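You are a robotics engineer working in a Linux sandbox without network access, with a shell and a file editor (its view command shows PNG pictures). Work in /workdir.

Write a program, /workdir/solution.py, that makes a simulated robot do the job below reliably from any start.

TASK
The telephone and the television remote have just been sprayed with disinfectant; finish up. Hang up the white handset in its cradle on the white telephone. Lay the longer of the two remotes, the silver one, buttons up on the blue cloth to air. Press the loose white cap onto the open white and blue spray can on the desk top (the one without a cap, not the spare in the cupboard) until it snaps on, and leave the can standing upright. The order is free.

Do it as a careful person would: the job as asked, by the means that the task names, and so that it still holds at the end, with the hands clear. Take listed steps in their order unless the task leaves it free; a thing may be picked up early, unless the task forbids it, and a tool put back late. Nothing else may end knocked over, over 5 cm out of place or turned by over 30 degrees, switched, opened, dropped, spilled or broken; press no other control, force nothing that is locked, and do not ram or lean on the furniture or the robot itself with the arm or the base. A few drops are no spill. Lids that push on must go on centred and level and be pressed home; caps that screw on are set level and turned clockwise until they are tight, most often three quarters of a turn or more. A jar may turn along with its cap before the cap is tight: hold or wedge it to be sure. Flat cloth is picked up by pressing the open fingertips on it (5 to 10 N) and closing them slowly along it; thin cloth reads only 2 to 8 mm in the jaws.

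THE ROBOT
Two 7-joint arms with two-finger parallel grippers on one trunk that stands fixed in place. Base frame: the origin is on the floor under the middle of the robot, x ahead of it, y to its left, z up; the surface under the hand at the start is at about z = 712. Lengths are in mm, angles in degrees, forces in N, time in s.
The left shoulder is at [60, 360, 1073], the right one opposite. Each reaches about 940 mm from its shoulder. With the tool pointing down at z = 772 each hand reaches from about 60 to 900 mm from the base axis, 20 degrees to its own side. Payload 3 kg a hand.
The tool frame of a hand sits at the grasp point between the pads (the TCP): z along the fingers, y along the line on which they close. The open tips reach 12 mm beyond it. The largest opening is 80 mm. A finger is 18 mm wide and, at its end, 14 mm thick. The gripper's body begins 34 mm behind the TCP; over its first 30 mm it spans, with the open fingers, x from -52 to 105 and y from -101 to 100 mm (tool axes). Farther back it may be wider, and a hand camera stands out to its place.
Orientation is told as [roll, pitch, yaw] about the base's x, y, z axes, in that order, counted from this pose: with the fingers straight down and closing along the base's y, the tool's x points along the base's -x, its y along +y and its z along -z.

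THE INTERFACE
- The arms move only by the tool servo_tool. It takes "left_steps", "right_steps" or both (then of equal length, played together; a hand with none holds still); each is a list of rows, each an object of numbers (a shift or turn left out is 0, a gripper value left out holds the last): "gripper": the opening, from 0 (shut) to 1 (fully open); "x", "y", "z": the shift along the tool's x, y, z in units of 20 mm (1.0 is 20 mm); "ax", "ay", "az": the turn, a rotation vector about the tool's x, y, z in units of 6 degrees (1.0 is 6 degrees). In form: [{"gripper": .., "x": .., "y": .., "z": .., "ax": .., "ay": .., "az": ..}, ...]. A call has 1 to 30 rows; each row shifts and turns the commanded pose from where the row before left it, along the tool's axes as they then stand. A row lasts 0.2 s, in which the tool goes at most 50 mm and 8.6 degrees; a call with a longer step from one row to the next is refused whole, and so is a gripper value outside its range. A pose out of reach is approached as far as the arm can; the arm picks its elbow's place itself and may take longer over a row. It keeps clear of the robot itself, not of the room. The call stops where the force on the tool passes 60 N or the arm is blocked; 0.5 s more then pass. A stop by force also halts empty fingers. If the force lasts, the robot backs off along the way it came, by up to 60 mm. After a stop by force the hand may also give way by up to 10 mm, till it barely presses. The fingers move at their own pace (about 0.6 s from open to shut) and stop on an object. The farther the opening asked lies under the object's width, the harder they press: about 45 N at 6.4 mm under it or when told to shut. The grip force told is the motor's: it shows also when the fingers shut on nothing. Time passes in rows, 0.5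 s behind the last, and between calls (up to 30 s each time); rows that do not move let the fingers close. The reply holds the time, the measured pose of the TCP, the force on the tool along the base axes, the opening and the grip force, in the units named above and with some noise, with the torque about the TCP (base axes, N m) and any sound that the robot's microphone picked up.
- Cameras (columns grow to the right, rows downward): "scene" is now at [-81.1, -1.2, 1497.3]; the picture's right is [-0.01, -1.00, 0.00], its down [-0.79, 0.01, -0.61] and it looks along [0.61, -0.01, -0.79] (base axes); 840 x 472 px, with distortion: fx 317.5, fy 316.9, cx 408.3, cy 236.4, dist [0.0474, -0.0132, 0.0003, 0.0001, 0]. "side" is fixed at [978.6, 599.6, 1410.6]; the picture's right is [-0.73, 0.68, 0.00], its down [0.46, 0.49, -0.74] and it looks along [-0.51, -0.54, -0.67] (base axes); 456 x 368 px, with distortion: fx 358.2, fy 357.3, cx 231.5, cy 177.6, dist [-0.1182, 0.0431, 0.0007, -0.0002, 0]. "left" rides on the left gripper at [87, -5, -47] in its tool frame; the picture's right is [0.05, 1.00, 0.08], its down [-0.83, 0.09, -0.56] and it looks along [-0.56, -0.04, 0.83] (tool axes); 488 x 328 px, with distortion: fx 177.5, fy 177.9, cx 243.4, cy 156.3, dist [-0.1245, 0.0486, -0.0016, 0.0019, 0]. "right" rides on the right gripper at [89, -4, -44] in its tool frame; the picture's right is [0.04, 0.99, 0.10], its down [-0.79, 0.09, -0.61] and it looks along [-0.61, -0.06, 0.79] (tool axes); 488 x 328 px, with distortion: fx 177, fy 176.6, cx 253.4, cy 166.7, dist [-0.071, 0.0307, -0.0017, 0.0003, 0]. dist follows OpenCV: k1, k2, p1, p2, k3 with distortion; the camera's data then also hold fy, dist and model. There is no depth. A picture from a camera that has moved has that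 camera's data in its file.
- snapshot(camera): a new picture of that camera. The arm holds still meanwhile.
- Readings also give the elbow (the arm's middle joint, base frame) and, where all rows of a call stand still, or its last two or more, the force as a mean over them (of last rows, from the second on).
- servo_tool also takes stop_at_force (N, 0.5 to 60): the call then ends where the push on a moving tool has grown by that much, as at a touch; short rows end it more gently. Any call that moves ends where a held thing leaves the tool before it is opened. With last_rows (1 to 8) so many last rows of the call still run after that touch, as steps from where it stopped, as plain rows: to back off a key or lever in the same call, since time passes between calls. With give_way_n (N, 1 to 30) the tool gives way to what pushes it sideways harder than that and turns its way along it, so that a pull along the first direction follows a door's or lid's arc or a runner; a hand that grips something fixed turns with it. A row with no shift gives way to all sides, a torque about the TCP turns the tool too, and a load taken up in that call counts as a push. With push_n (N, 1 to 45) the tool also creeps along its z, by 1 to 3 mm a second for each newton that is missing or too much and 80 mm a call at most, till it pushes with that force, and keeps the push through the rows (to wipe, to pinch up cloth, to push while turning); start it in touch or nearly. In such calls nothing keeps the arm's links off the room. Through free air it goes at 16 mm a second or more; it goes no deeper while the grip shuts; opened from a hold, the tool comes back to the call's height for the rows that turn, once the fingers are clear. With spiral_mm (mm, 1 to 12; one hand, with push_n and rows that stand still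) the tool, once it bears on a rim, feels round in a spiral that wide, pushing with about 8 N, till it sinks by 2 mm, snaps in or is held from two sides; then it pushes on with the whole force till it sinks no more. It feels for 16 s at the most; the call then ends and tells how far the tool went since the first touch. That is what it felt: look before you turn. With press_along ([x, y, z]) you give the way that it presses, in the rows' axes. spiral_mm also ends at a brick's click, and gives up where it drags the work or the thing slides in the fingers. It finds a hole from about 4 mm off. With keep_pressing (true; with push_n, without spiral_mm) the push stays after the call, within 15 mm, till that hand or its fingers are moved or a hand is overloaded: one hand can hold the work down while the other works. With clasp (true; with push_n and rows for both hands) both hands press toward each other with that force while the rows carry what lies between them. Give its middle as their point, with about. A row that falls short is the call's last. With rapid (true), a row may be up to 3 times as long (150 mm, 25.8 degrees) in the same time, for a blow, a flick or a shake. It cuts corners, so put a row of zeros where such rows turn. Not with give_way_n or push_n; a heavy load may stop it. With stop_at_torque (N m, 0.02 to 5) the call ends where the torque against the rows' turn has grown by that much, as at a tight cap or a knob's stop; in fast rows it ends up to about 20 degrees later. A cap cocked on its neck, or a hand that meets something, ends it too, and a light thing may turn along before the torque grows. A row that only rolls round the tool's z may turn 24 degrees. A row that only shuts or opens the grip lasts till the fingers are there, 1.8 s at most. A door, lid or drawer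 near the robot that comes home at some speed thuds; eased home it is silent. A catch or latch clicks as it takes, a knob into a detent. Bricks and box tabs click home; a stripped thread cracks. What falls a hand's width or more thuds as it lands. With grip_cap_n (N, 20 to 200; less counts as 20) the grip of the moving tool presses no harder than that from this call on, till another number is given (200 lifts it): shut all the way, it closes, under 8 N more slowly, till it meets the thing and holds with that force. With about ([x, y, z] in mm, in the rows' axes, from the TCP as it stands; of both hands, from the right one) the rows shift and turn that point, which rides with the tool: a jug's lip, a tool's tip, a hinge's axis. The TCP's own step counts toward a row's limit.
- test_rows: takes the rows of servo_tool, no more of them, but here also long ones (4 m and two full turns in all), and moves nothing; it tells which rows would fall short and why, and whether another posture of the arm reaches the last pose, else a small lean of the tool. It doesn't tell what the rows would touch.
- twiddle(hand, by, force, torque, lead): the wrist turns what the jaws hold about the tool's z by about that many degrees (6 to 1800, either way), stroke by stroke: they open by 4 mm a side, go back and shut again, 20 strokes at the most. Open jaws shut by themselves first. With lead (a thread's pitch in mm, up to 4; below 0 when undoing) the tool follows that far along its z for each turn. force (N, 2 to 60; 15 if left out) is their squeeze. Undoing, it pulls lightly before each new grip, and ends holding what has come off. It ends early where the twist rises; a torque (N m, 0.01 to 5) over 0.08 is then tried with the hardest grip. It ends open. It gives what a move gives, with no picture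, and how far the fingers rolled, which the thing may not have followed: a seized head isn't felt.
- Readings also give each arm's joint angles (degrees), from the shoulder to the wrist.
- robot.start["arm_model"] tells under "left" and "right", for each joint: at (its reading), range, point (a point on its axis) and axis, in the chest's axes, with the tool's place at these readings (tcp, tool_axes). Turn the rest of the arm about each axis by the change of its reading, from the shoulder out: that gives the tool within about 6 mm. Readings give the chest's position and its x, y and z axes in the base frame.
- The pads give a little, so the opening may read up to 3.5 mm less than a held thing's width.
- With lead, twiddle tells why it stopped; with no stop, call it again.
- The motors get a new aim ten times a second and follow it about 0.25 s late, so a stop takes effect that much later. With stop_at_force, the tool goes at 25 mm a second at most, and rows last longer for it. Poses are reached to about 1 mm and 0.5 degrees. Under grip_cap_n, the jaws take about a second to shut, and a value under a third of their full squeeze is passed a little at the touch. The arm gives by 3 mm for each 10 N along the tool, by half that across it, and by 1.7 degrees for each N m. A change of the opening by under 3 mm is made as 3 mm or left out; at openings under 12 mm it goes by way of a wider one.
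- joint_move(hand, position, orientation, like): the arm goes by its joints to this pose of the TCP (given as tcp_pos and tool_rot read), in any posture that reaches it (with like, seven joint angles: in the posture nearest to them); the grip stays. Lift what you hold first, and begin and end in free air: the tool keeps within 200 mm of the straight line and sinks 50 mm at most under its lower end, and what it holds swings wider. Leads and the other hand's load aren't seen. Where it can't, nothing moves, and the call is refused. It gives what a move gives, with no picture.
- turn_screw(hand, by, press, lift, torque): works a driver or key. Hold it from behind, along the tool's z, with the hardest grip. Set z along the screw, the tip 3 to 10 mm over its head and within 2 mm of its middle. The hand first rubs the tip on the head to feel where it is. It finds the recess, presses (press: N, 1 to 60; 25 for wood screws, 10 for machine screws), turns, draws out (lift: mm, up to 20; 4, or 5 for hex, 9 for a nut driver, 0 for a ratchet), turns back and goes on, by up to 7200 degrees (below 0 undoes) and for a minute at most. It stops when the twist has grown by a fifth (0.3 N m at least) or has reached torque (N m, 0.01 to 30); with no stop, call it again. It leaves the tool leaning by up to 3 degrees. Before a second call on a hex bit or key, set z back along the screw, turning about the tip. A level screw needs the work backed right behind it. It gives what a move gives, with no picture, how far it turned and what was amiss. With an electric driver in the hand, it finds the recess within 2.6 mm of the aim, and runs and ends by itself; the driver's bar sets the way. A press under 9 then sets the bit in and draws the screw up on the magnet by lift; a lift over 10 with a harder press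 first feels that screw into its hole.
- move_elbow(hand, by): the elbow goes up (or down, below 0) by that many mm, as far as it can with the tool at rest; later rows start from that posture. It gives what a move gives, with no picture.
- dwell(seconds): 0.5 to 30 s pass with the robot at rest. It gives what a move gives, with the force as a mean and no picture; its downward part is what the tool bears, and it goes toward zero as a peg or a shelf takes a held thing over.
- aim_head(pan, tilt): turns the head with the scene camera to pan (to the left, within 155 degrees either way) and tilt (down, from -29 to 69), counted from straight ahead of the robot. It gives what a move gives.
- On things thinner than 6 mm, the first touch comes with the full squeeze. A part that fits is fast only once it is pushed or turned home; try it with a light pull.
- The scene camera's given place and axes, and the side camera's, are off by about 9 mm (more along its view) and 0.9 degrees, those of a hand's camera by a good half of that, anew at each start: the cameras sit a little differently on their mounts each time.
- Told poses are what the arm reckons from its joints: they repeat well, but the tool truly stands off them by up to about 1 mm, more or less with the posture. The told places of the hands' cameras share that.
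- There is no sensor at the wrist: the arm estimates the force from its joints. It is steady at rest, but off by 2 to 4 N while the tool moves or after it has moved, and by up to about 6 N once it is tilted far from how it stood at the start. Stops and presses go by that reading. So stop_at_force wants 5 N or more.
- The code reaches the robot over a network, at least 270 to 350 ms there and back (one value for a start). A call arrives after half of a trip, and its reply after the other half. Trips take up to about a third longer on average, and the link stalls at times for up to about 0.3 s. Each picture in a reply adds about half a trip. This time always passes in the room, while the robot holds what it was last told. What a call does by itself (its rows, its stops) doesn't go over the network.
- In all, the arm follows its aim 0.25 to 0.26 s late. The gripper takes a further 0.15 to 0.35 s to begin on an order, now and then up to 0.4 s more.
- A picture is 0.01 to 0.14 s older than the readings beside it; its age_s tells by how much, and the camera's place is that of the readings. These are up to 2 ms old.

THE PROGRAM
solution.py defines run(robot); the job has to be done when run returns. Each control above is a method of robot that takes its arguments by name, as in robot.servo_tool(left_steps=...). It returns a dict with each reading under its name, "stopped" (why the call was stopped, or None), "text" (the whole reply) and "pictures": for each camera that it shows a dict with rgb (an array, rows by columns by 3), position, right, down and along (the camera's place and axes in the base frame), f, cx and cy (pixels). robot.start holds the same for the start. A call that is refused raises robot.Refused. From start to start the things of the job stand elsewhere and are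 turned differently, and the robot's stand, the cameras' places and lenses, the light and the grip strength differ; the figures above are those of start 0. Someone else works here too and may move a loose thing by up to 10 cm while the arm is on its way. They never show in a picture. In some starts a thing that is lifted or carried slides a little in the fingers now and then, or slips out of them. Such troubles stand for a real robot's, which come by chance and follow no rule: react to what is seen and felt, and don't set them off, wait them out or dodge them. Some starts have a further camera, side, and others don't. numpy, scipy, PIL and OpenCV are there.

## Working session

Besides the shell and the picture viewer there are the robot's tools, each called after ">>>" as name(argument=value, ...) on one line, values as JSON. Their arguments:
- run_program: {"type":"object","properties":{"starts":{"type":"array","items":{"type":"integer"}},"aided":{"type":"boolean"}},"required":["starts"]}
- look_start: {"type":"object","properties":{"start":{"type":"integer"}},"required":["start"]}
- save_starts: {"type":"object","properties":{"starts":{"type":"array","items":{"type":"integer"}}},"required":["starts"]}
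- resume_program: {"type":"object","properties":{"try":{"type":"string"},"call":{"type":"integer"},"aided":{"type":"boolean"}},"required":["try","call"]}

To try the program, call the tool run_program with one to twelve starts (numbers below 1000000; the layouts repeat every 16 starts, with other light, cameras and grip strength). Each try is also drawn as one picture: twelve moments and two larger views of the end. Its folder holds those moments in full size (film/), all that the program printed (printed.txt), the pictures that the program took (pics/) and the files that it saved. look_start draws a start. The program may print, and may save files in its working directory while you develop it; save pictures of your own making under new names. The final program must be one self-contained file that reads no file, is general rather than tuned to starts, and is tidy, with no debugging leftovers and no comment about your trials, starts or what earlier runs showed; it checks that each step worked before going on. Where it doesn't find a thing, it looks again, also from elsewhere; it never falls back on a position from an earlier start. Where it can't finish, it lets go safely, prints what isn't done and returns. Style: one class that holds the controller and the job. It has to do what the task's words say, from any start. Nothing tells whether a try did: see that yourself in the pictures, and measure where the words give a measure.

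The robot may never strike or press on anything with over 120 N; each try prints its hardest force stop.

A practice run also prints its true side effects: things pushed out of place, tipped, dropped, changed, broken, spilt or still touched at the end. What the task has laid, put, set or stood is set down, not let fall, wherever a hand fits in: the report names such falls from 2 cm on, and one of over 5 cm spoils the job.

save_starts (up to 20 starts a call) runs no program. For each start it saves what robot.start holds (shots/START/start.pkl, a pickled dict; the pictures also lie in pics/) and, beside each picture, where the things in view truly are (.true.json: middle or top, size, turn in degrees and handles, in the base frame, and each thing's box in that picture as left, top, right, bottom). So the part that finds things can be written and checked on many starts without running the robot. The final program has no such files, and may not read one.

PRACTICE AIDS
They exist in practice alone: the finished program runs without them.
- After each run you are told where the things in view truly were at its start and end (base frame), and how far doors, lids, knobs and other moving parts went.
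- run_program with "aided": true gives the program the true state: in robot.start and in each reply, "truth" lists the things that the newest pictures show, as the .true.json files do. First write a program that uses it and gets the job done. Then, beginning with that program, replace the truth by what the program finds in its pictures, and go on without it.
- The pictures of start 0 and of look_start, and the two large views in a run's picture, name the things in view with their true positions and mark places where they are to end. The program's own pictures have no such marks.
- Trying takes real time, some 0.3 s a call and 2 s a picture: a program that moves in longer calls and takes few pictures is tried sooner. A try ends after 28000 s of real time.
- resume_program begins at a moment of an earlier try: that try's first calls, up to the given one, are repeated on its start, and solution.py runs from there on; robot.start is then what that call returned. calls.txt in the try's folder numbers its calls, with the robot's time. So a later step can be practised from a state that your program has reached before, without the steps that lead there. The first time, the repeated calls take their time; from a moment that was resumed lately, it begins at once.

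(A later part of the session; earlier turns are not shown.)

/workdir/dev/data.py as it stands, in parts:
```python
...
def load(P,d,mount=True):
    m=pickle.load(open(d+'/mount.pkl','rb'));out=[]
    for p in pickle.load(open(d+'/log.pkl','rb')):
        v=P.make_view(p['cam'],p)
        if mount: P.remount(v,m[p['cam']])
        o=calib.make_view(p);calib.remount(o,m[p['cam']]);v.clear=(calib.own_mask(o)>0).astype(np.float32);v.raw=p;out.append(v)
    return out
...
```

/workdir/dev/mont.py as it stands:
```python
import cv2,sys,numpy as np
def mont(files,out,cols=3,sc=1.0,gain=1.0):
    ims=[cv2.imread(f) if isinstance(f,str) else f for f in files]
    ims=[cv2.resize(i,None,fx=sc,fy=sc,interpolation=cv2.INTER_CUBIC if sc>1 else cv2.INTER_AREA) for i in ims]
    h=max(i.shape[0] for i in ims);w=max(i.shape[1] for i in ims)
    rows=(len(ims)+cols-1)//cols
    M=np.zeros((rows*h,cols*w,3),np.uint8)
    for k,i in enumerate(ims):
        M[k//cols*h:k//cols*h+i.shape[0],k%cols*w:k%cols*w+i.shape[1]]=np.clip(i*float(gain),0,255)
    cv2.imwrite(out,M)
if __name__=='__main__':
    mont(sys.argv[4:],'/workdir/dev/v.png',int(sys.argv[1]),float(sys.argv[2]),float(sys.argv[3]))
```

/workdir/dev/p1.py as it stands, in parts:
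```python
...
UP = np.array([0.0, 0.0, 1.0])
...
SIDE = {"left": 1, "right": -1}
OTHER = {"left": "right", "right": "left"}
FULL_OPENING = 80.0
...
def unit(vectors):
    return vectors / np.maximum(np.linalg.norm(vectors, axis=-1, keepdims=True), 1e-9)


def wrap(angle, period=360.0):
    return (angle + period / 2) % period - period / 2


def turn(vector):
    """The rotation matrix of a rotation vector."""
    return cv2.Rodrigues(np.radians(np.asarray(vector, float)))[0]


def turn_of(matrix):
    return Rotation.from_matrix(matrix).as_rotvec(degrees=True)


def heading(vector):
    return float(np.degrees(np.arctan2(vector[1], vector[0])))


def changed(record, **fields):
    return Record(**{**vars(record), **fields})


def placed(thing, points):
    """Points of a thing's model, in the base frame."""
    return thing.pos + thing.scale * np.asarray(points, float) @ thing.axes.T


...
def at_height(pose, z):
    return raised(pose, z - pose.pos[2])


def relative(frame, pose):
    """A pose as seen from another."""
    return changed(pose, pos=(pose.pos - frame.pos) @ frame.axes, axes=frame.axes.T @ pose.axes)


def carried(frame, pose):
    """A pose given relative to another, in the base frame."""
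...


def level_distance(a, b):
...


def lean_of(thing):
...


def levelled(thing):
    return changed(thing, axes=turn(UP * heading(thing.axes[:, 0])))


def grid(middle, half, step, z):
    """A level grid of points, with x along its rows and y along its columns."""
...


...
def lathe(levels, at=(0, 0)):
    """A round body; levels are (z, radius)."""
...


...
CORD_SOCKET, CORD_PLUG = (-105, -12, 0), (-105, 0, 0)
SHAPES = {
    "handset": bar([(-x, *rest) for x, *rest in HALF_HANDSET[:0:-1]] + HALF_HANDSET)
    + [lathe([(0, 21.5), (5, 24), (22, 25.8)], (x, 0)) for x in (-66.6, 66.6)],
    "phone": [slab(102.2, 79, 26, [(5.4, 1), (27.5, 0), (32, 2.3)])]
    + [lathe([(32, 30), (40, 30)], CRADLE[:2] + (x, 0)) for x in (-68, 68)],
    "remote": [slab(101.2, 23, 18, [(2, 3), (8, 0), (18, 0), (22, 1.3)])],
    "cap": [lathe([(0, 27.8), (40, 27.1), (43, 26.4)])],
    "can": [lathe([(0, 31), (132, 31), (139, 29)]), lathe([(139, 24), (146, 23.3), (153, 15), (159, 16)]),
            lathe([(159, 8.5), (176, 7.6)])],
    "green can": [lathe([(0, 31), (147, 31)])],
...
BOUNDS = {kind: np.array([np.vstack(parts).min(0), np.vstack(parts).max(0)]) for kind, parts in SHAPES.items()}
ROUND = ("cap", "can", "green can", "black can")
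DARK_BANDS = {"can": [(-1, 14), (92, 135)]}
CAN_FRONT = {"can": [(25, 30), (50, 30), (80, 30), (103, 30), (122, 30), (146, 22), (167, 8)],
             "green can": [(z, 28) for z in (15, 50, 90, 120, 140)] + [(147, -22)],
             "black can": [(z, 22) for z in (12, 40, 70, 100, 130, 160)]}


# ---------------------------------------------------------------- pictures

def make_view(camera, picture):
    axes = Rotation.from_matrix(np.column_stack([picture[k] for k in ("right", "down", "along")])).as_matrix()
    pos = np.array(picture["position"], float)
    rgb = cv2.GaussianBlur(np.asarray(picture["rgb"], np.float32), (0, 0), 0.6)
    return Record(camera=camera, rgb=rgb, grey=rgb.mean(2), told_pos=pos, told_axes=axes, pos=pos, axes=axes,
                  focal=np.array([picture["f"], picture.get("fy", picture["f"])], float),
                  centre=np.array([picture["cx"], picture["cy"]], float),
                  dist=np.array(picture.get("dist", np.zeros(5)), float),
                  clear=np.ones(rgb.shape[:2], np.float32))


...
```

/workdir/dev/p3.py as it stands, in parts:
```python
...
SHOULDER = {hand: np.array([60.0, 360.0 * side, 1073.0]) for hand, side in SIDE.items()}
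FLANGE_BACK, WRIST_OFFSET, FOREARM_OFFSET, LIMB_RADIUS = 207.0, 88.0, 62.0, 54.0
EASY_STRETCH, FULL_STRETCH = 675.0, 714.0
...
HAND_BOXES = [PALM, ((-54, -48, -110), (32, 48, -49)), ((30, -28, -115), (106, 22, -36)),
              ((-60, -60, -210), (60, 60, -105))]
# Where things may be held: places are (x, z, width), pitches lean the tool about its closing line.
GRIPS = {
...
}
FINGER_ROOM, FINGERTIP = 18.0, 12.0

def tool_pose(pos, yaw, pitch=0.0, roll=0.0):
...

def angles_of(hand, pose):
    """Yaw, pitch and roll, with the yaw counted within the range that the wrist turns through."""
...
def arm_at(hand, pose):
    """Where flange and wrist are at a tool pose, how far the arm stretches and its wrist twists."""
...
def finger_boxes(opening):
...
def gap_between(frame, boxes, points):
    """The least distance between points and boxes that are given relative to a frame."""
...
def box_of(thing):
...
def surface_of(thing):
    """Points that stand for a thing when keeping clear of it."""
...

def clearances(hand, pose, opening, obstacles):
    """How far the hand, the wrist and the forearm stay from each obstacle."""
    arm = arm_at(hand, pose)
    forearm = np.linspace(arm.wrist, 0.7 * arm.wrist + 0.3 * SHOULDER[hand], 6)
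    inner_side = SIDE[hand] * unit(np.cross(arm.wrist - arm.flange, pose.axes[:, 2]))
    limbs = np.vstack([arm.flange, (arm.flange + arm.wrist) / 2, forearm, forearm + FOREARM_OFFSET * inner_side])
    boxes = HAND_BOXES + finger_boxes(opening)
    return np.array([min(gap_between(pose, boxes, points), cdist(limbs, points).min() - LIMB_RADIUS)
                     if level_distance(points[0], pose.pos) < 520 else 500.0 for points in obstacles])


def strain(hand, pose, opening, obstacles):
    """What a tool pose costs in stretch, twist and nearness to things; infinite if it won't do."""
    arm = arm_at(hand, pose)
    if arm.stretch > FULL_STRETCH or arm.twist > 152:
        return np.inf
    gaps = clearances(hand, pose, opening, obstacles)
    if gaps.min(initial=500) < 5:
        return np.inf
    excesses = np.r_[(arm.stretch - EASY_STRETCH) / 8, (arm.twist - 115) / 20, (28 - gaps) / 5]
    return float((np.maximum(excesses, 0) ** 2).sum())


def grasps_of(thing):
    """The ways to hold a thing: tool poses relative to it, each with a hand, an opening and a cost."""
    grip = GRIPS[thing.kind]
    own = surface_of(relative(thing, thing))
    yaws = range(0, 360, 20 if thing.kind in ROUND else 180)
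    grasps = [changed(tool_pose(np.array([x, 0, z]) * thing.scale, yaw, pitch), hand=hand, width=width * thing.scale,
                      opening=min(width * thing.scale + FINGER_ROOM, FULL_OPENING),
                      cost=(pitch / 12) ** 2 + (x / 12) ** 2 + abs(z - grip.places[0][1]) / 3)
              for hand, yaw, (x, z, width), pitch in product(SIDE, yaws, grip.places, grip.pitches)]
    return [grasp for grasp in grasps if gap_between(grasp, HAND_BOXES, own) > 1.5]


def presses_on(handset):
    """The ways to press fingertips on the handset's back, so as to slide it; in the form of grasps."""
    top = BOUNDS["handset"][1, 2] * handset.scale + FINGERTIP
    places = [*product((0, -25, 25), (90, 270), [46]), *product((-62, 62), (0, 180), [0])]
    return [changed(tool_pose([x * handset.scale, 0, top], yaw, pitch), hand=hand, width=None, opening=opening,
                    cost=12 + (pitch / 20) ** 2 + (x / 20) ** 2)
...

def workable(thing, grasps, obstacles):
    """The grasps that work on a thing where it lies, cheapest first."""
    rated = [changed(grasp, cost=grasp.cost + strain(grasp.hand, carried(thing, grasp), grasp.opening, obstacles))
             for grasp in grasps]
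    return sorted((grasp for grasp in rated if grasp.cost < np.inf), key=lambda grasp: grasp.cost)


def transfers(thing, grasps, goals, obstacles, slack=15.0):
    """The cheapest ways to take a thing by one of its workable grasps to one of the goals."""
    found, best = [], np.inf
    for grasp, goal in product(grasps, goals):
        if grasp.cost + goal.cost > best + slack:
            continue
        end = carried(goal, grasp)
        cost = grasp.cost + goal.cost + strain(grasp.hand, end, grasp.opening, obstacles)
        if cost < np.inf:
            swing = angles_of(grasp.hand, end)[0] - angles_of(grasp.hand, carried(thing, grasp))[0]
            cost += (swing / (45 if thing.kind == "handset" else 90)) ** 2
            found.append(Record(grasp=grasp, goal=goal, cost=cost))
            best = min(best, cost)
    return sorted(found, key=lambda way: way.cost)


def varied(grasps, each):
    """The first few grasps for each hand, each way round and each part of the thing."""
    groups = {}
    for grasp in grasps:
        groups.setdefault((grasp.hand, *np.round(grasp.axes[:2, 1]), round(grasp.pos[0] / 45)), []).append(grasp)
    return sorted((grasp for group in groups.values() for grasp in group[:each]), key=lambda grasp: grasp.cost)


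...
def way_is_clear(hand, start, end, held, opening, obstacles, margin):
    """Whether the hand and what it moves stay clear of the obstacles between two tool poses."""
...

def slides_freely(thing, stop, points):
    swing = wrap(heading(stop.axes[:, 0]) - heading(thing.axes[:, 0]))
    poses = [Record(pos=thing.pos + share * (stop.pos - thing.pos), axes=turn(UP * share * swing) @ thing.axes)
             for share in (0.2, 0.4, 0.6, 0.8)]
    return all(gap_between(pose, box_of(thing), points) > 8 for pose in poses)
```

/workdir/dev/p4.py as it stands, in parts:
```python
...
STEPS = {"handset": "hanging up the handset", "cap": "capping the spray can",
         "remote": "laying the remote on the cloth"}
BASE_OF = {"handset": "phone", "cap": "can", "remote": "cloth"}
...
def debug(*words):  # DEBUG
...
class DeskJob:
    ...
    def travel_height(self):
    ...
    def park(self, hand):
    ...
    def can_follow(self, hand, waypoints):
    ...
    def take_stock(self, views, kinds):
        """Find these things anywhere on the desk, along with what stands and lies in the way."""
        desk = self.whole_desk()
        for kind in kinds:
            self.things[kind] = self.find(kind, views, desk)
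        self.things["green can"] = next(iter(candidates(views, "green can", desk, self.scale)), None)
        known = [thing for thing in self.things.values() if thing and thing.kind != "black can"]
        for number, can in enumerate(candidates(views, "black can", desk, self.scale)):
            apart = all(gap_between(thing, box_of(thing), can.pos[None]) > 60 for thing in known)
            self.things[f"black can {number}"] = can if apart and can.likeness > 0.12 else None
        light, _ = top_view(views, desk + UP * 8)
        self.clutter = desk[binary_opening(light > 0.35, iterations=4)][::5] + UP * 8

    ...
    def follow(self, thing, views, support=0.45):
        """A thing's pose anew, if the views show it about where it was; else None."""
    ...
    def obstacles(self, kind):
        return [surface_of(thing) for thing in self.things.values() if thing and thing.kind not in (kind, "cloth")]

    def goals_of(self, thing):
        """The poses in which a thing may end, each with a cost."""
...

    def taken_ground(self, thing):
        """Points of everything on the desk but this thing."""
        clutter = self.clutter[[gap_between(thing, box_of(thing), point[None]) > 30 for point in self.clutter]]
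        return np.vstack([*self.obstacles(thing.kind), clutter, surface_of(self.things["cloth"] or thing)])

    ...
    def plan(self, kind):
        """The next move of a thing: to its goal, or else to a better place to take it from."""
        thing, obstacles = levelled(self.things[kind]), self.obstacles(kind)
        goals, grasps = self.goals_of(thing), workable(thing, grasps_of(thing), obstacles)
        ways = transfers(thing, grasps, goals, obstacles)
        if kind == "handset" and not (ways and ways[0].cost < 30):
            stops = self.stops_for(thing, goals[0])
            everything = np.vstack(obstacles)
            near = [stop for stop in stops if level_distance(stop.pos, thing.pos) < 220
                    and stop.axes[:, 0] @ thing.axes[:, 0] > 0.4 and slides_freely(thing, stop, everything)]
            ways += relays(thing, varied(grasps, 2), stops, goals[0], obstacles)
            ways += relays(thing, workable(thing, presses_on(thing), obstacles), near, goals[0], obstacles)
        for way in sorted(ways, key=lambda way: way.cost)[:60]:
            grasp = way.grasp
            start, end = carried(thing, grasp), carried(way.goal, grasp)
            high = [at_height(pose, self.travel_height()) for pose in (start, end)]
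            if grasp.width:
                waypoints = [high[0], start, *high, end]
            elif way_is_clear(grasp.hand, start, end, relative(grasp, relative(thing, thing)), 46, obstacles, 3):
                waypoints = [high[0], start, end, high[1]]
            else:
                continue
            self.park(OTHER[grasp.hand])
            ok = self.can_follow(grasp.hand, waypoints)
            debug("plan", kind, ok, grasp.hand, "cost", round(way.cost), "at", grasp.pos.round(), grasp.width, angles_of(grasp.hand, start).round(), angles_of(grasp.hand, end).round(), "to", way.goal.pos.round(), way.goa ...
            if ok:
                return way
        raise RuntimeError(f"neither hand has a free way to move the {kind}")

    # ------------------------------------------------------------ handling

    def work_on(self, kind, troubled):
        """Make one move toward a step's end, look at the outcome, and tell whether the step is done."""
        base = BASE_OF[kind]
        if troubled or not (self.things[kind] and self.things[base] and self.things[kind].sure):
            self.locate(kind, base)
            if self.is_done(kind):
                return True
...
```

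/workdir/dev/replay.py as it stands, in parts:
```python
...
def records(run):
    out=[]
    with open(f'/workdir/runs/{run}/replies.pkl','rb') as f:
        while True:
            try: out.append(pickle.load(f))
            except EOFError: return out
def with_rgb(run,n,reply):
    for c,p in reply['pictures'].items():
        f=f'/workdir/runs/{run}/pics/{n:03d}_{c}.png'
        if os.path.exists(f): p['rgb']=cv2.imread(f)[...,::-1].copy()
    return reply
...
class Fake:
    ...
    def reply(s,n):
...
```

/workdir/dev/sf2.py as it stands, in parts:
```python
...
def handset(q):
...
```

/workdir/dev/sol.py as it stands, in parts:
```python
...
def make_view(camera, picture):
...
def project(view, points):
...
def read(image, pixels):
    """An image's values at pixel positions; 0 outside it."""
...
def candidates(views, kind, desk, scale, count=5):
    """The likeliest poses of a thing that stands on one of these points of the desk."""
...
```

```bash
cd /workdir
python - <<'E'
import sys; sys.path.insert(0,'dev')
from replay import *
for run in ('014_start5','014_start6'):
    R=records(run)
    for i,(n,a,r) in enumerate(R):
        if 'left the tool' in str(r.get('stopped')):
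            h='left' if 'left hand' in r['stopped'] else 'right'
            print(run,i)
            for k in range(i-6,i+2): print('  ',k,R[k][0],R[k][2]['t'],len(R[k][1].get(h+'_steps',[])),R[k][2][h+'_tcp_pos'],R[k][2][h+'_gripper_width'],R[k][2].get('heard'))
            seen=set()
            for k in range(i,min(i+60,len(R))):
                for t in R[k][2].get('truth') or []:
                    if t['name'] in('white spray cap','telephone handset') and R[k][0]=='snapshot' and t['name'] not in seen:
                        seen.add(t['name']); print('  ',k,{x:y for x,y in t.items() if x not in ('box',)})
E
python dev/pm.py 014_start6 | cut -c380-700
```

```text
014_start5 125
   119 dwell 244.5 0 [320.4, -7.6, 729.5] 71.0 None
   120 servo_tool 246.5 1 [320.5, -7.7, 729.4] 53.5 None
   121 servo_tool 248.6 6 [321.0, -7.6, 759.1] 53.5 None
   122 dwell 250.0 0 [321.0, -7.5, 759.0] 53.5 None
   123 servo_tool 253.8 14 [320.2, -7.7, 938.5] 53.5 None
   124 dwell 255.1 0 [320.2, -7.8, 938.3] 53.5 None
   125 servo_tool 259.2 21 [616.1, -10.9, 938.1] 19.9 thud
   126 servo_tool 261.4 6 [616.4, -11.1, 968.0] 0.0 None
   132 {'name': 'telephone handset', 'centre': [616.0, 306.0, 752.0], 'size': [49.0, 192.0, 41.0], 'yaw': -85.0, 'tilt': 0, 'foot_top_z': [731.0, 772.0]}
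   155 {'name': 'white spray cap', 'centre': [662.0, -133.0, 721.0], 'size': [55.0, 53.0, 43.0], 'yaw': -121.0, 'tilt': 0, 'foot_top_z': [699.0, 742.0]}
014_start6 63
r:417 212_r:441 215_r:448 218_r:455 227_r:474 231_r:486 234_r:494 237_s:498 242_s:509 245_l:515 248_l:523 251_l:530 255_l:536 260_r:549 263_r:556 267_r:566 270_r:571 275_s:579 278_l:585 281_l:593 284_l:603 287_l:609 293_r:624 296_r:631 299_r:635 302_r:641 308_s:654 311_l:661 314_l:668 317_l:673 320_l:680 326_r:694 329_rTraceback (most recent call last):
  File "<stdin>", line 9, in <module>
KeyError: 't'
```

```bash
cd /workdir && cat > dev/slips.py <<'E'
import sys; sys.path.insert(0,'/workdir/dev')
from replay import *
for run in sys.argv[1:]:
    R=records(run)
    for i,(n,a,r) in enumerate(R):
        if 'left the tool' in str(r.get('stopped')):
            h='left' if 'left hand' in r['stopped'] else 'right'
            g=max(k for k in range(i) if R[k][1].get(h+'_steps')==[{'gripper':0.0}])
            print(run,i,'gripped',R[g][2]['t'],R[g][2][h+'_tcp_pos'],'lost',r['t'],r[h+'_tcp_pos'],r.get('heard'))
            seen=set()
            for k in range(i,min(i+80,len(R))):
                for t in R[k][2].get('truth') or []:
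                    if t['name'] in('white spray cap','telephone handset','television remote') and R[k][0]=='snapshot' and t['name'] not in seen:
                        seen.add(t['name']); print('  ',k,t['name'],t['centre'],t.get('yaw'),'tilt',t.get('tilt'))
E
python dev/slips.py 014_start6; python dev/pm.py 014_start6 3 0.8 1.5 212 215 218 227 231 237
```

```text
014_start6 63 gripped 136.3 [801.5, 72.7, 814.6] lost 138.5 [801.6, 72.8, 844.2] None
   72 telephone handset [820.0, 70.0, 804.0] -119.0 tilt 0
   72 television remote [562.0, -265.0, 793.0] -170.0 tilt 0
014_start6 186 gripped 358.5 [525.7, -35.0, 814.9] lost 382.9 [838.7, -83.7, 1052.8] thud
   193 telephone handset [904.0, 280.0, 840.0] -92.0 tilt 0
   193 television remote [562.0, -265.0, 793.0] -170.0 tilt 0
```

View /workdir/dev/v.png

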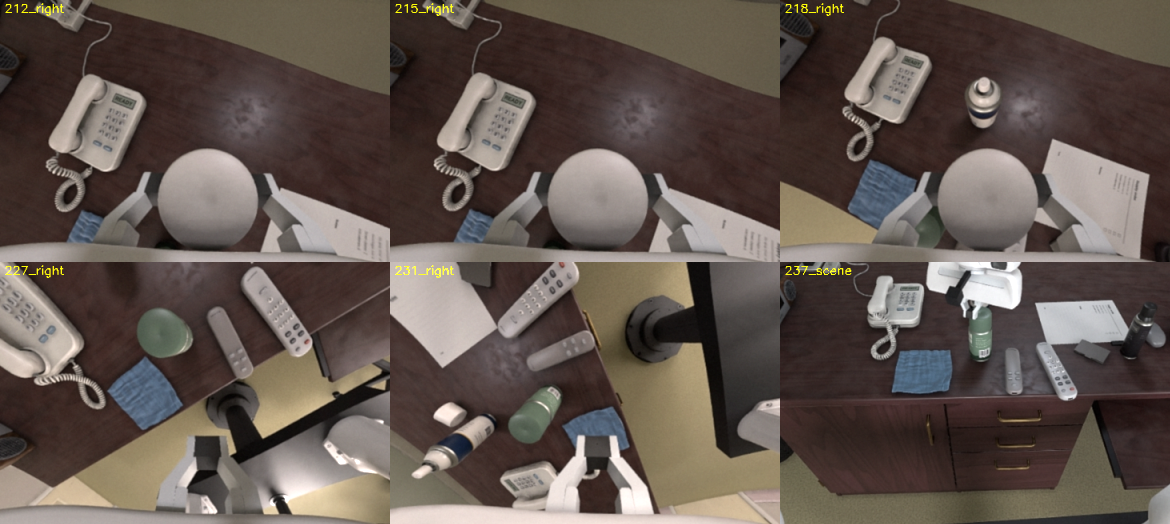

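```bash
cd /workdir && grep "^bear" runs/014_start*/debug.txt | cut -c1-260; grep -v "^find\|^bear\|^load\|^in pl" runs/014_start3/debug.txt | cut -c1-130 | awk '/^follow/ && !/can/ {next} {print}' | sed -n '1,22p;60,200p' | grep -v "^carry\|^run-up" | head -70
cat > dev/crop.py <<'E'
# crop.py run from to x y z half : crops round a point in all snapshots between two calls
import sys; sys.path.insert(0,'/workdir/dev')
from replay import *; import sol, numpy as np; from mont import mont
F=Fake(sys.argv[1]); a,b=map(int,sys.argv[2:4]); P=np.array(sys.argv[4:7],float); half=float(sys.argv[7]); ims=[]
for n in F.snaps:
    if a<=n<=b:
        c=F.R[n][1]['camera']; v=sol.make_view(c,F.reply(n)['pictures'][c]); p=sol.project(v,P[None])[0]
        if not(10<p[0]<v.rgb.shape[1]-10 and 10<p[1]<v.rgb.shape[0]-10): continue
        r=half*v.focal[0]/((P-v.pos)@v.axes[:,2]); g=np.stack(np.meshgrid(*[np.linspace(-r,r,150)]*2),-1)+p
        i=sol.read(v.rgb,g)[...,::-1]; i=np.clip(i*230/np.percentile(i,99),0,255).astype(np.uint8).copy(); cv2.putText(i,str(n),(2,12),0,0.4,(0,255,255)); ims.append(i)
mont(ims[:16],'/workdir/dev/v.png',8)
E
python dev/crop.py 014_start6 186 290 885 -125 810 70
```

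```text
runs/014_start2/debug.txt:bearings 776.7 1.097 {'can': [722.0, -347.0, 776.0], 'green can': [454.0, -234.0, 777.0], 'black can 0': [246.0, -694.0, 777.0], 'black can 1': [210.0, -758.0, 777.0], 'black can 2': [182.0, -826.0, 777.0], 'black can 3': [466.0, -710
runs/014_start3/debug.txt:bearings 710.4 1.012 {'can': [583.0, -135.0, 710.0], 'green can': [459.0, 24.0, 710.0], 'black can 0': [247.0, -504.0, 710.0], 'black can 1': [455.0, -432.0, 710.0], 'black can 2': [475.0, -528.0, 710.0], 'black can 3': [483.0, -612.0
runs/014_start4/debug.txt:bearings 794.7 1.098 {'can': [665.0, -313.0, 794.0], 'green can': [575.0, -150.0, 795.0], 'black can 0': [627.0, -630.0, 795.0], 'black can 1': [351.0, 98.0, 795.0], 'black can 2': [307.0, -130.0, 795.0], 'black can 3': [647.0, -774.0
runs/014_start5/debug.txt:bearings 699.2 0.984 {'can': [660.0, -12.0, 699.0], 'green can': [414.0, -9.0, 699.0], 'black can 0': [262.0, -525.0, 699.0], 'black can 1': [150.0, -477.0, 699.0], 'black can 2': [150.0, -309.0, 699.0], 'black can 3': [490.0, -661.0,
runs/014_start6/debug.txt:bearings 780.3 1.098 {'can': [898.0, -63.0, 780.0], 'green can': [647.0, -51.0, 780.0], 'black can 0': [643.0, -527.0, 780.0], 'black can 1': [419.0, -627.0, 780.0], 'black can 2': [395.0, -167.0, 780.0]}
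plan handset True right cost 35 at [ 0.  0. 31.] 38.456904820654486 [-14.   0.   0.] [6. 0. 0.] to [650.  18. 710.] None 661 625
take handset 38.2 38.5 64.1 [0.1 0.4 0.2]
touch 148.8 handset True [ 0.6  0.5 16.5] [-0.5, 0.6, 1.6]
touch 181.3 handset True [ 0.4 -0.4 15.9] [-0.2, -0.4, -0.5]
touch 213.8 handset True [-0.3  0.4 11.3] [1.4, -0.5, -1.0]
put 215.2 handset [-0.8 -0.6  5.1] [1.2, -0.7, 1.3]
touch 246.4 handset True [ 0.1 -0.4 15.8] [1.1, -2.0, 0.2]
met early 264.5 [ 0.2 -0.2 25.5]
TROUBLE 264.5 the handset does not come down on the desk
touch 293.2 handset True [0.1 0.1 0.4] [1.3, -2.0, 0.8]
put 294.5 handset [0.9 0.3 0.1] [0.3, -2.6, 9.5]
plan handset True right cost 36 at [ 0.  0. 31.] 38.456904820654486 [-14.   0.   0.] [6. 0. 0.] to [650.  18. 710.] None 660 625
take handset 38.5 38.5 64.1 [ 0.3  0.3 -0.2]
put 900.5 handset [ 0.3 -0.4 -0.5] [-0.3, 0.5, 5.8]
eased [670.3 326.6 774.9] [0.0, -0.5, 3.0]
plan cap True left cost 10 at [ 0.  0. 26.] 54.14327389223724 [-0.  0.  0.] [20.  0.  0.] to [ 583. -135.  851.] can 368 633
take cap 54.0 54.1 64.0 [-0.7 -0.2 -0.3]
follow 980.5 can [ 583.5 -134.4  710.2] [0.2 0.8 0. ] 0.0 lean 0.0 0.74 19
follow 984.8 can [ 584.5 -131.   710.2] [1.2 4.3 0. ] 0.0 lean 0.0 0.58 19
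TROUBLE 988.9 the can is no longer where it was
touch 1020.3 cap True [ 0.2 -0.5  6. ] [0.1, 0.6, 3.1]
put 1021.7 cap [ 0.1 -0.6  5.9] [-0.8, 1.0, 5.4]
follow 1090.0 can [ 583.7 -134.9  711.8] [0.4 0.3 1.6] -0.0 lean 0.5 0.6 136
plan cap True left cost 10 at [ 0.  0. 26.] 54.14327389223724 [0. 0. 0.] [20.  0.  0.] to [ 584. -135.  852.] can 368 633
take cap 54.0 54.1 64.2 [-0.2  0.1 -0.4]
follow 1134.9 can [ 583.9 -134.3  711.8] [0.3 0.6 0. ] -0.0 lean 0.5 0.8 18
follow 1139.2 can [ 585.3 -129.7  711.8] [1.7 5.2 0. ] -0.0 lean 0.5 0.59 22
touch 1153.8 cap True [ 0.5 -0.2  8.4] [0.4, -3.0, 2.0]
put 1155.2 cap [ 0.7 -0.1  8.2] [0.9, -3.5, 6.3]
follow 1166.3 can [ 583.7 -133.9  711.8] [-1.6 -4.2  0. ] -0.0 lean 0.5 0.9 13
follow 1170.6 can [ 583.9 -130.   711.8] [-1.4 -0.3  0. ] -0.0 lean 0.5 0.63 36
touch 1186.6 cap True [-1.1 -0.8  2.3] [-0.4, 0.1, 2.7]
put 1188.0 cap [-1.1 -0.7  2.1] [-1.1, -0.9, 5.7]
press 14 [ 581.5 -136.8  882.4] [-2.7, 0.2, 13.1]
press 20 [ 581.6 -137.   882.4] [-5.3, 1.9, 20.6]
press 26 [ 581.6 -137.1  882.3] [-5.0, 2.4, 25.3]
press 32 [ 582.1 -137.4  882.2] [-7.1, 3.8, 32.3]
heard 1194.9 snap
press 38 [ 581.6 -137.   881.3] [-8.8, 5.3, 37.7]
eased [ 581.5 -136.6  881.3] [-1.8, -1.2, 5.6]
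follow 1229.7 can [ 581.4 -136.3  711.8] [-2.6 -6.3 -0. ] -0.0 lean 0.7 0.77 48
plan remote True right cost 0 at [ 0.  0. 15.] 47.05910721474825 [18.  0.  0.] [47.  0.  0.] to [384. 165. 715.] cloth 307 546
take remote 47.2 47.1 64.0 [-0.   0.5  0.5]
touch 1305.7 remote True [-0.1  0.3  1.2] [-0.5, -2.2, 1.1]
put 1307.0 remote [0.3 0.5 0.1] [-0.4, -2.1, 6.2]
```

View /workdir/dev/v.png

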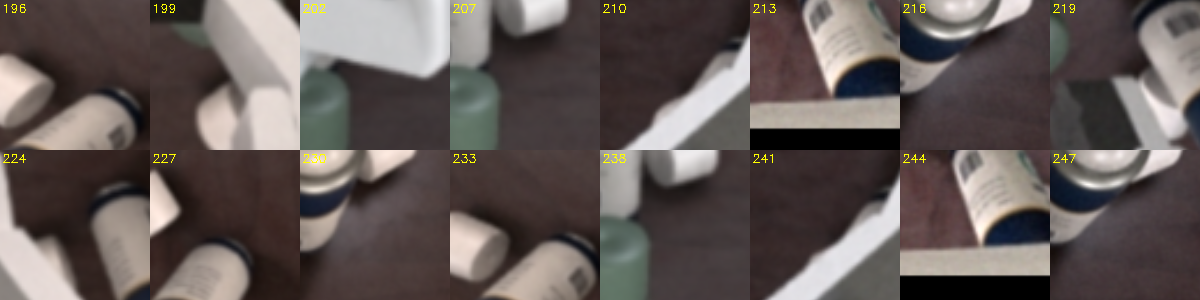

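```bash
cd /workdir && cat > dev/pt.py <<'E'
# pt.py run cols scale gain times... : snapshots nearest to these robot times
import sys; sys.path.insert(0,'/workdir/dev')
from replay import *; from mont import mont
F=Fake(sys.argv[1]); ims=[]
for t in sys.argv[5:]:
    n=min(F.snaps,key=lambda n:abs(F.R[n][2]['t']-float(t))); i=cv2.imread(F.reply(n)['file'])
    if i.shape[1]>600: i=i[90:418,176:664].copy()
    cv2.putText(i,f"{n} t{F.R[n][2]['t']:.0f}",(5,15),0,0.5,(0,255,255),1); ims.append(i)
mont(ims,'/workdir/dev/v.png',int(sys.argv[2]),float(sys.argv[3]),float(sys.argv[4]))
E
python dev/pt.py 014_start3 3 0.9 1.6 980 984.5 1170; grep "^plan h\|^touch.*handset\|^met\|^run-up\|^carry" runs/014_start3/debug.txt | cut -c1-120 | sed -n '1,5p;18,52p' | grep -v "^carry"; ls runs/014_start3/film
```

```text
plan handset True right cost 35 at [ 0.  0. 31.] 38.456904820654486 [-14.   0.   0.] [6. 0. 0.] to [650.  18. 710.] None
touch 148.8 handset True [ 0.6  0.5 16.5] [-0.5, 0.6, 1.6]
run-up (-70, 0, 0) 150 [0.6, -1.3, -0.9]
met early 423.5 [ 0.3 -0.2 27.3]
run-up (-70, 0, 0) 150 [0.4, -1.1, -0.3]
touch 455.6 handset True [ 0.6 -0.6 15.9] [1.3, -0.7, -0.6]
run-up (-70, 0, 0) 150 [0.3, -1.4, -2.0]
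touch 488.0 handset True [-0.2  0.2 15.2] [0.5, -2.4, -1.0]
run-up (-35, 0, 0) 150 [1.4, -0.5, -1.8]
touch 518.8 handset True [ 0.5  0.4 16. ] [2.6, -1.2, 1.4]
met early 537.0 [ 0.7  0.  27.2]
touch 566.3 handset True [-0.4  0.   0.5] [0.7, -0.9, 1.1]
plan handset True right cost 36 at [ 0.  0. 31.] 38.456904820654486 [-14.   0.   0.] [-14.   0.   0.] to [621.  79. 710.
run-up (-35, 0, 0) 150 [-0.9, -0.7, -3.0]
touch 709.3 handset True [ 0.3 -0.6 15.3] [0.8, -0.8, 0.3]
run-up (-70, 0, 0) 150 [0.0, -1.7, -3.3]
touch 742.3 handset True [-0.3 -0.4  6.9] [1.6, -1.5, 1.4]
run-up (-70, 0, 0) 150 [1.1, -1.7, -1.2]
touch 778.5 handset True [0.9 0.5 0.6] [-0.6, -0.7, -0.1]
plan handset True left cost 3 at [ 0.  0. 31.] 38.456904820654486 [-14.   0.   0.] [1. 0. 0.] to [670. 326. 745.] phone 
run-up (-150, 60, 0) 195 [0.8, -1.1, -2.0]
touch 899.1 handset True [ 0.9 -0.  -0.3] [-0.5, -0.4, 1.5]
00_0s.png
01_44s.png
02_99s.png
03_165s.png
04_252s.png
05_388s.png
06_608s.png
07_746s.png
08_907s.png
09_1064s.png
10_1230s.png
11_1348s.pngTraceback (most recent call last):
  File "/workdir/dev/pt.py", line 6, in <module>
    n=min(F.snaps,key=lambda n:abs(F.R[n][2]['t']-float(t))); i=cv2.imread(F.reply(n)['file'])
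  File "/workdir/dev/pt.py", line 6, in <lambda>
    n=min(F.snaps,key=lambda n:abs(F.R[n][2]['t']-float(t))); i=cv2.imread(F.reply(n)['file'])
                                   ~~~~~~~~~^^^^^
KeyError: 't'
```

View /workdir/dev/v.png

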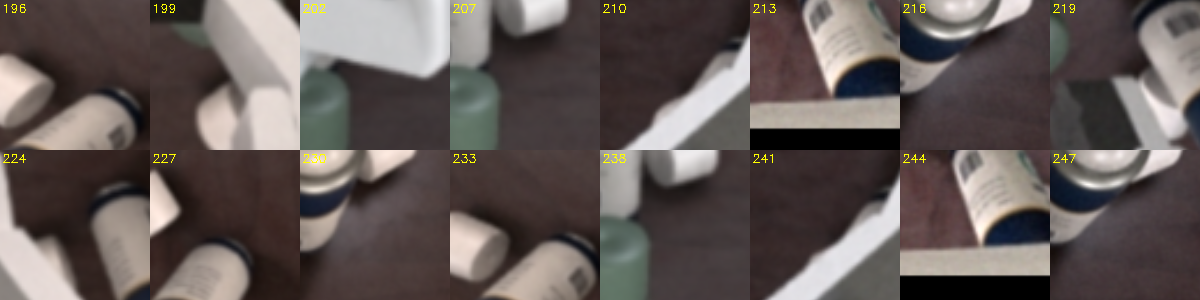

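```bash
cd /workdir && python - <<'E'
p='dev/replay.py'; s=open(p).read()
s=s.replace("            try: out.append(pickle.load(f))\n","            try:\n                out.append(pickle.load(f)); out[-1][2].setdefault('t',out[-2][2]['t'] if len(out)>1 else 0)\n")
open(p,'w').write(s)
E
python dev/pt.py 014_start3 3 0.9 1.6 980 984.5 1170 795 802 815
```

```text
(no output)
```

View /workdir/dev/v.png

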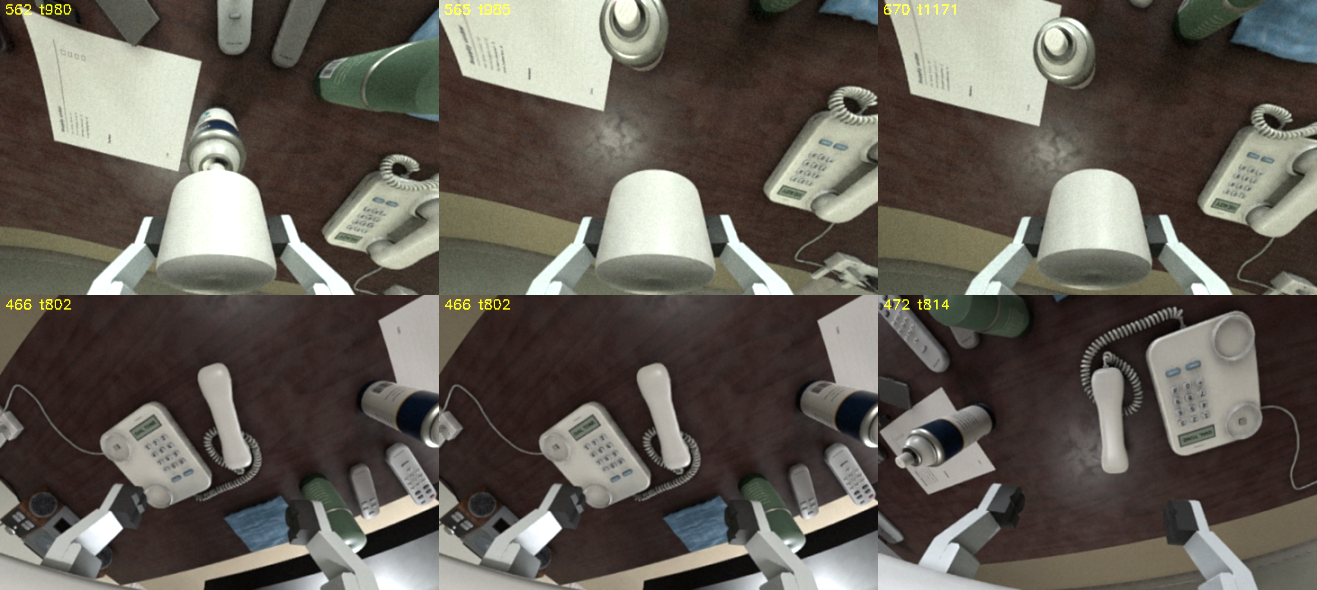

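```bash
cd /workdir
python - <<'E'
p='dev/p1.py'; s=open(p).read()
s=s.replace('''def levelled(thing):
    return changed(thing, axes=turn(UP * heading(thing.axes[:, 0])))
''','''def levelled(thing):
    """A thing set quite upright, if it is nearly so."""
    return changed(thing, axes=turn(UP * heading(thing.axes[:, 0]))) if lean_of(thing) < 10 else thing
''')
s=s.replace('''    "can": [lathe([(0, 31), (132, 31), (139, 29)]), lathe([(139, 24), (146, 23.3), (153, 15), (159, 16)]),
            lathe([(159, 8.5), (176, 7.6)])],''','''    "can": [lathe([(0, 31), (93, 31)]), lathe([(134, 30.5), (139, 29)]),
            lathe([(139, 24), (146, 23.3), (153, 15), (159, 16)]), lathe([(159, 8.5), (176, 7.6)])],''')
s=s.replace('''DARK_BANDS = {"can": [(-1, 14), (92, 135)]}''','''DARK_BANDS = {"can": [(-1, 14), (92, 125)]}''')
s=s.replace('''             "black can": [(z, 22) for z in (12, 40, 70, 100, 130, 160)]}
''','''             "black can": [(z, 22) for z in (12, 40, 70, 100, 130, 160)]}
ON_ITS_SIDE = {"cap": [turn(UP * yaw) @ turn([0, 90, 0]) for yaw in range(0, 180, 20)],
               "handset": [turn([roll, 0, 0]) for roll in (35, -35, 90, -90, 180)]}


def centre_of(thing):
    return placed(thing, BOUNDS[thing.kind].mean(0))


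def resting(thing, axes, point):
    """A thing turned to these axes, resting on a level top with its centre over this point of it."""
    thing = changed(thing, pos=np.zeros(3), axes=axes)
    lowest = placed(thing, np.vstack(SHAPES[thing.kind]))[:, 2].min()
    return changed(thing, pos=point - [*centre_of(thing)[:2], lowest])
''')
open(p,'w').write(s)

p='dev/p3.py'; s=open(p).read()
old=s[s.index('# Where things may be held'):s.index('FINGER_ROOM')]
s=s.replace(old,'''# Where things may be held: each hold is (x, z, roll, width); the pitches lean the tool about its closing line.
GRIPS = {
    "handset": Record(holds=[(x, 31, 0, 38 + (x / 27) ** 4) for x in (0, -15, 15, -28, 28, -38, 38)]
                      + [(0, 32, 90, 21), (0, 32, -90, 21), (0, 31, 180, 38)],
                      pitches=(0, 10, 18, 25, 32), setbacks=(0, 6)),
    "remote": Record(holds=[(x, 15, 0, 46.5) for x in (0, -15, 15, -30, 30)], pitches=(0, 10, 20), setbacks=(0,)),
    "cap": Record(holds=[(0, 24, 0, 53.5)], pitches=range(-180, 180, 12), setbacks=(2, 7)),
}
''')
old=s[s.index('def clearances('):s.index('def workable(')]
s=s.replace(old,'''def clearances(hand, pose, opening, obstacles):
    """How far the hand, the wrist and the forearm stay from the desk and from each thing on it."""
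    arm = arm_at(hand, pose)
    forearm = np.linspace(arm.wrist, 0.7 * arm.wrist + 0.3 * SHOULDER[hand], 6)
    inner_side = SIDE[hand] * unit(np.cross(arm.wrist - arm.flange, pose.axes[:, 2]))
    limbs = np.vstack([arm.flange, (arm.flange + arm.wrist) / 2, forearm, forearm + FOREARM_OFFSET * inner_side])
    lowest = min(pose.pos[2] + (HAND_BOXES * pose.axes[2]).min(1).sum(1).min(), limbs[:, 2].min() - LIMB_RADIUS)
    boxes = HAND_BOXES + finger_boxes(opening)
    return np.array([lowest - obstacles.desk]
                    + [min(gap_between(pose, boxes, points), cdist(limbs, points).min() - LIMB_RADIUS)
                       for points in obstacles.things if level_distance(points[0], pose.pos) < 520])


def strain(hand, pose, opening, obstacles):
    """What a tool pose costs in lean, stretch, twist and nearness to things; infinite if it won't do."""
    lean = 180 - lean_of(pose)
    if lean > 62:
        return np.inf
    arm = arm_at(hand, pose)
    if arm.stretch > FULL_STRETCH or arm.twist > 152:
        return np.inf
    gaps = clearances(hand, pose, opening, obstacles)
    if gaps.min() < 5:
        return np.inf
    excesses = np.r_[lean / 17, (arm.stretch - EASY_STRETCH) / 8, (arm.twist - 115) / 20, (28 - gaps) / 5]
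    return float((np.maximum(excesses, 0) ** 2).sum())


def grasps_of(thing):
    """The ways to hold a thing: tool poses relative to it, each with a hand, an opening and a cost."""
    grip, own = GRIPS[thing.kind], surface_of(relative(thing, thing))
    yaws = range(0, 360, 20 if thing.kind in ROUND else 180)
    grasps = []
    for yaw, (x, z, roll, width), pitch in product(yaws, grip.holds, grip.pitches):
        axes = turn([roll, 0, 0]) @ tool_pose(UP, yaw, pitch).axes
        poses = [Record(pos=np.array([x, 0, z]) * thing.scale - setback * axes[:, 2], axes=axes)
                 for setback in grip.setbacks]
        grasps += [changed(pose, hand=hand, width=width * thing.scale, cost=(x / 12) ** 2,
                           opening=min(width * thing.scale + FINGER_ROOM, FULL_OPENING))
                   for pose in poses if gap_between(pose, HAND_BOXES, own) > 1.5 for hand in SIDE][:2]
    return grasps


def presses_on(handset):
    """The ways to press fingertips on the handset's back, so as to slide it; in the form of grasps."""
    top = BOUNDS["handset"][1, 2] * handset.scale + FINGERTIP
    places = [*product((0, -25, 25), (90, 270), [46]), *product((-62, 62), (0, 180), [0])]
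    return [changed(tool_pose([x * handset.scale, 0, top], yaw, pitch), hand=hand, width=None, opening=opening,
                    cost=10 + (x / 20) ** 2)
            for hand, (x, yaw, opening), pitch in product(SIDE, places, (0, 5, 10, 20, 30, 40, 48))]


''')
old=s[s.index('def varied('):s.index('    found, best = [], np.inf\n    for stop in sorted(stops')]
s=s.replace(old,'''def varied(grasps):
    """The two cheapest grasps for each hand, each side from which it comes and each part of the thing."""
    groups = {}
    for grasp in sorted(grasps, key=lambda grasp: grasp.cost):
        groups.setdefault((grasp.hand, *np.round(grasp.axes[:, 1:].flat), round(grasp.pos[0] / 45)), []).append(grasp)
    return sorted((grasp for group in groups.values() for grasp in group[:2]), key=lambda grasp: grasp.cost)


def relays(thing, firsts, stops, goals, obstacles):
    """Ways to take a thing to a stop from which a new grasp can take it on toward a goal."""
    seconds = varied(changed(grasp, cost=grasp.cost + min(
        50, *(strain(grasp.hand, carried(goal, grasp), grasp.opening, obstacles) for goal in goals[:18])))
        for grasp in grasps_of(thing) if grasp.axes[2, 2] < -0.45)
''')
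s=s.replace('''    everything = np.vstack(obstacles)
    for pose in between''','''    everything = np.vstack(obstacles.things)
    for pose in between''')
old=s[s.index('def slides_freely('):]
s=s.replace(old,'''def slides_freely(thing, stop, points):
    """Whether a thing can be drawn over the desk to a stop, by less than a third of a turn, past these points."""
    swing = wrap(heading(stop.axes[:, 0]) - heading(thing.axes[:, 0]))
    leeway = min(gap_between(thing, box_of(thing), points) - 2, 8)
    poses = (Record(pos=thing.pos + share * (stop.pos - thing.pos), axes=turn(UP * share * swing) @ thing.axes)
             for share in np.arange(0.1, 1, 0.1))
    return abs(swing) < 120 and all(gap_between(pose, box_of(thing), points) > max(leeway, 0) for pose in poses)
''')
open(p,'w').write(s)

p='dev/p4.py'; s=open(p).read()
s=s.replace('''        return [surface_of(thing) for thing in self.things.values() if thing and thing.kind not in (kind, "cloth")]''','''        others = [thing for thing in self.things.values() if thing and thing.kind not in (kind, "cloth")]
        return Record(desk=self.desk, things=[surface_of(thing) for thing in others])''')
s=s.replace('''        for number, can in enumerate(candidates(views, "black can", desk, self.scale)):
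''','''        front = min(thing.pos[0] for thing in known) + 40
        for number, can in enumerate(candidates(views, "black can", desk[desk[:, 0, 0] > front], self.scale, 3)):
''')
old=s[s.index('    def taken_ground('):s.index('    # ------------------------------------------------------------ handling')]
s=s.replace(old,'''    def taken_ground(self, kind):
        """Points of everything on the desk but this thing."""
        cloth = [surface_of(self.things["cloth"])] if self.things["cloth"] else []
        return np.vstack([*self.obstacles(kind).things, self.clutter, *cloth])

    def free_poses(self, thing, attitudes, step):
        """Poses of a thing on the bare desk, within the rectangle that the things of the job span."""
        spread = np.vstack([surface_of(self.things[kind]) for kind in [*STEPS, *BASE_OF.values()] if self.things[kind]])
        points = grid(thing.pos, (450, 450), step, self.desk).reshape(-1, 3)
        points = points[((points > spread.min(0) + [90, 0, -50]) & (points < spread.max(0) + [0, 50, 0])).all(1)]
        taken = self.taken_ground(thing.kind)
        models = [resting(thing, axes, np.zeros(3)) for axes in attitudes]
        poses = (changed(model, pos=model.pos + point, base=None) for point, model in product(points, models))
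        return [pose for pose in poses if gap_between(pose, box_of(pose), taken) > 0.4 * step]

    def stops_for(self, thing, goal):
        """Poses in which a thing may be left on its way to a goal, each with a cost."""
        faces, step = ([np.eye(3), turn([0, 90, 0])], 75) if thing.kind == "cap" else ([thing.axes], 30)
        stops = self.free_poses(thing, [turn(UP * yaw) @ face for yaw, face in product(range(0, 360, 20), faces)], step)
        for stop in stops:
            stop.cost = 22 + (level_distance(stop.pos, thing.pos) + level_distance(stop.pos, goal.pos)) / 60
            if thing.kind == "handset":
                stop.cost += self.cord_cost(thing, stop) + (np.linalg.norm(turn_of(relative(goal, stop).axes)) / 45) ** 2
        return [stop for stop in stops if stop.cost < np.inf]

    def cord_cost(self, handset, stop):
        """A cost for the cord lying under the handset at a stop; infinite if it's short or sweeps a can."""
        socket = placed(self.things["phone"], CORD_SOCKET)
        before, after = (np.linspace(socket, placed(pose, CORD_PLUG), 15) for pose in (handset, stop))
        if level_distance(socket, after[-1]) > max(level_distance(socket, before[-1]), 310 * self.scale):
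            return np.inf
        cans = np.reshape([thing.pos for thing in self.things.values() if thing and thing.kind in CAN_FRONT], (-1, 3))
        gaps = [cdist(cord, cans).min(initial=500) for cord in np.linspace(before, after, 6)]
        if min(gaps) < min(gaps[0] - 5, 55):
            return np.inf
        cups = placed(stop, [(-67, 0, 0), (67, 0, 0)])
        return (max(60 - cdist(cups, np.vstack([before[:11], after[:11]])).min(), 0) / 15) ** 2

    def ways_of(self, thing, obstacles):
        """Ways to move a thing to its goal or, where that is awkward, to a better place to take it from."""
        goals, grasps = self.goals_of(thing), workable(thing, grasps_of(thing), obstacles)
        ways = transfers(thing, grasps, goals, obstacles)
        if ways and ways[0].cost < 30:
            return ways
        stops = self.stops_for(thing, goals[0])
        if thing.kind == "handset":
            taken = self.taken_ground(thing.kind)
            slides = [changed(stop, slid=True) for stop in stops if slides_freely(thing, stop, taken)]
            short = [stop for stop in slides
                     if level_distance(stop.pos, thing.pos) < 220 and stop.axes[:, 0] @ thing.axes[:, 0] > 0.4]
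            ways += relays(thing, workable(thing, presses_on(thing), obstacles), short, goals, obstacles)
            stops = slides + [changed(stop, cost=stop.cost + 20) for stop in stops]
        return ways + relays(thing, varied(grasps), stops, goals, obstacles)

    def plan(self, kind):
        """The cheapest way to move a thing that the arm can follow."""
        thing, obstacles = levelled(self.things[kind]), self.obstacles(kind)
        for way in sorted(self.ways_of(thing, obstacles), key=lambda way: way.cost)[:60]:
            grasp = way.grasp
            start, end = carried(thing, grasp), carried(way.goal, grasp)
            high = [at_height(pose, self.travel_height()) for pose in (start, end)]
            way.slid = getattr(way.goal, "slid", False)
            if not way.slid:
                waypoints = [high[0], start, *high, end]
            elif way_is_clear(grasp.hand, start, end, held_by(grasp, thing), grasp.opening, obstacles, 2):
                waypoints = [high[0], start, end, high[1]]
            else:
                continue
            self.park(OTHER[grasp.hand])
            ok = self.can_follow(grasp.hand, waypoints)
            debug("plan", kind, ok, grasp.hand, "slid" * way.slid, "cost", round(way.cost), "at", grasp.pos.round(), grasp.width and round(grasp.width), angles_of(grasp.hand, start).round(), angles_of(grasp.hand, end).round(), "to", way.goal.pos.round(), round(heading(way.goal.axes[:, 0])), round(lean_of(way.goal)), way.goal.base, round(arm_at(grasp.hand, start).stretch), round(arm_at(grasp.hand, end).stretch))
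            if ok:
                return way
        raise RuntimeError(f"neither hand has a free way to move the {kind}")

''')
open(p,'w').write(s)
E
cat dev/t8.py
```

```text
import sol,time,sys
from sol import *
from t7 import world
for s in map(int,sys.argv[1:]):
    W=world(s);j=DeskJob(Record(start={}));j.things={k:W.get(k) for k in SHAPES};j.desk=W['handset'].pos[2];j.scale=W['handset'].scale
    j.park=lambda h:0;j.can_follow=lambda h,w:True;print('==',s)
    for k in range(4):
        t=time.time()
        try: w=j.plan('handset')
        except RuntimeError as e: print(e);break
        j.things['handset']=w.goal
        if w.goal.base: break
        print('   hd',round(heading(w.goal.axes[:,0])),round(time.time()-t,1),'s')
```

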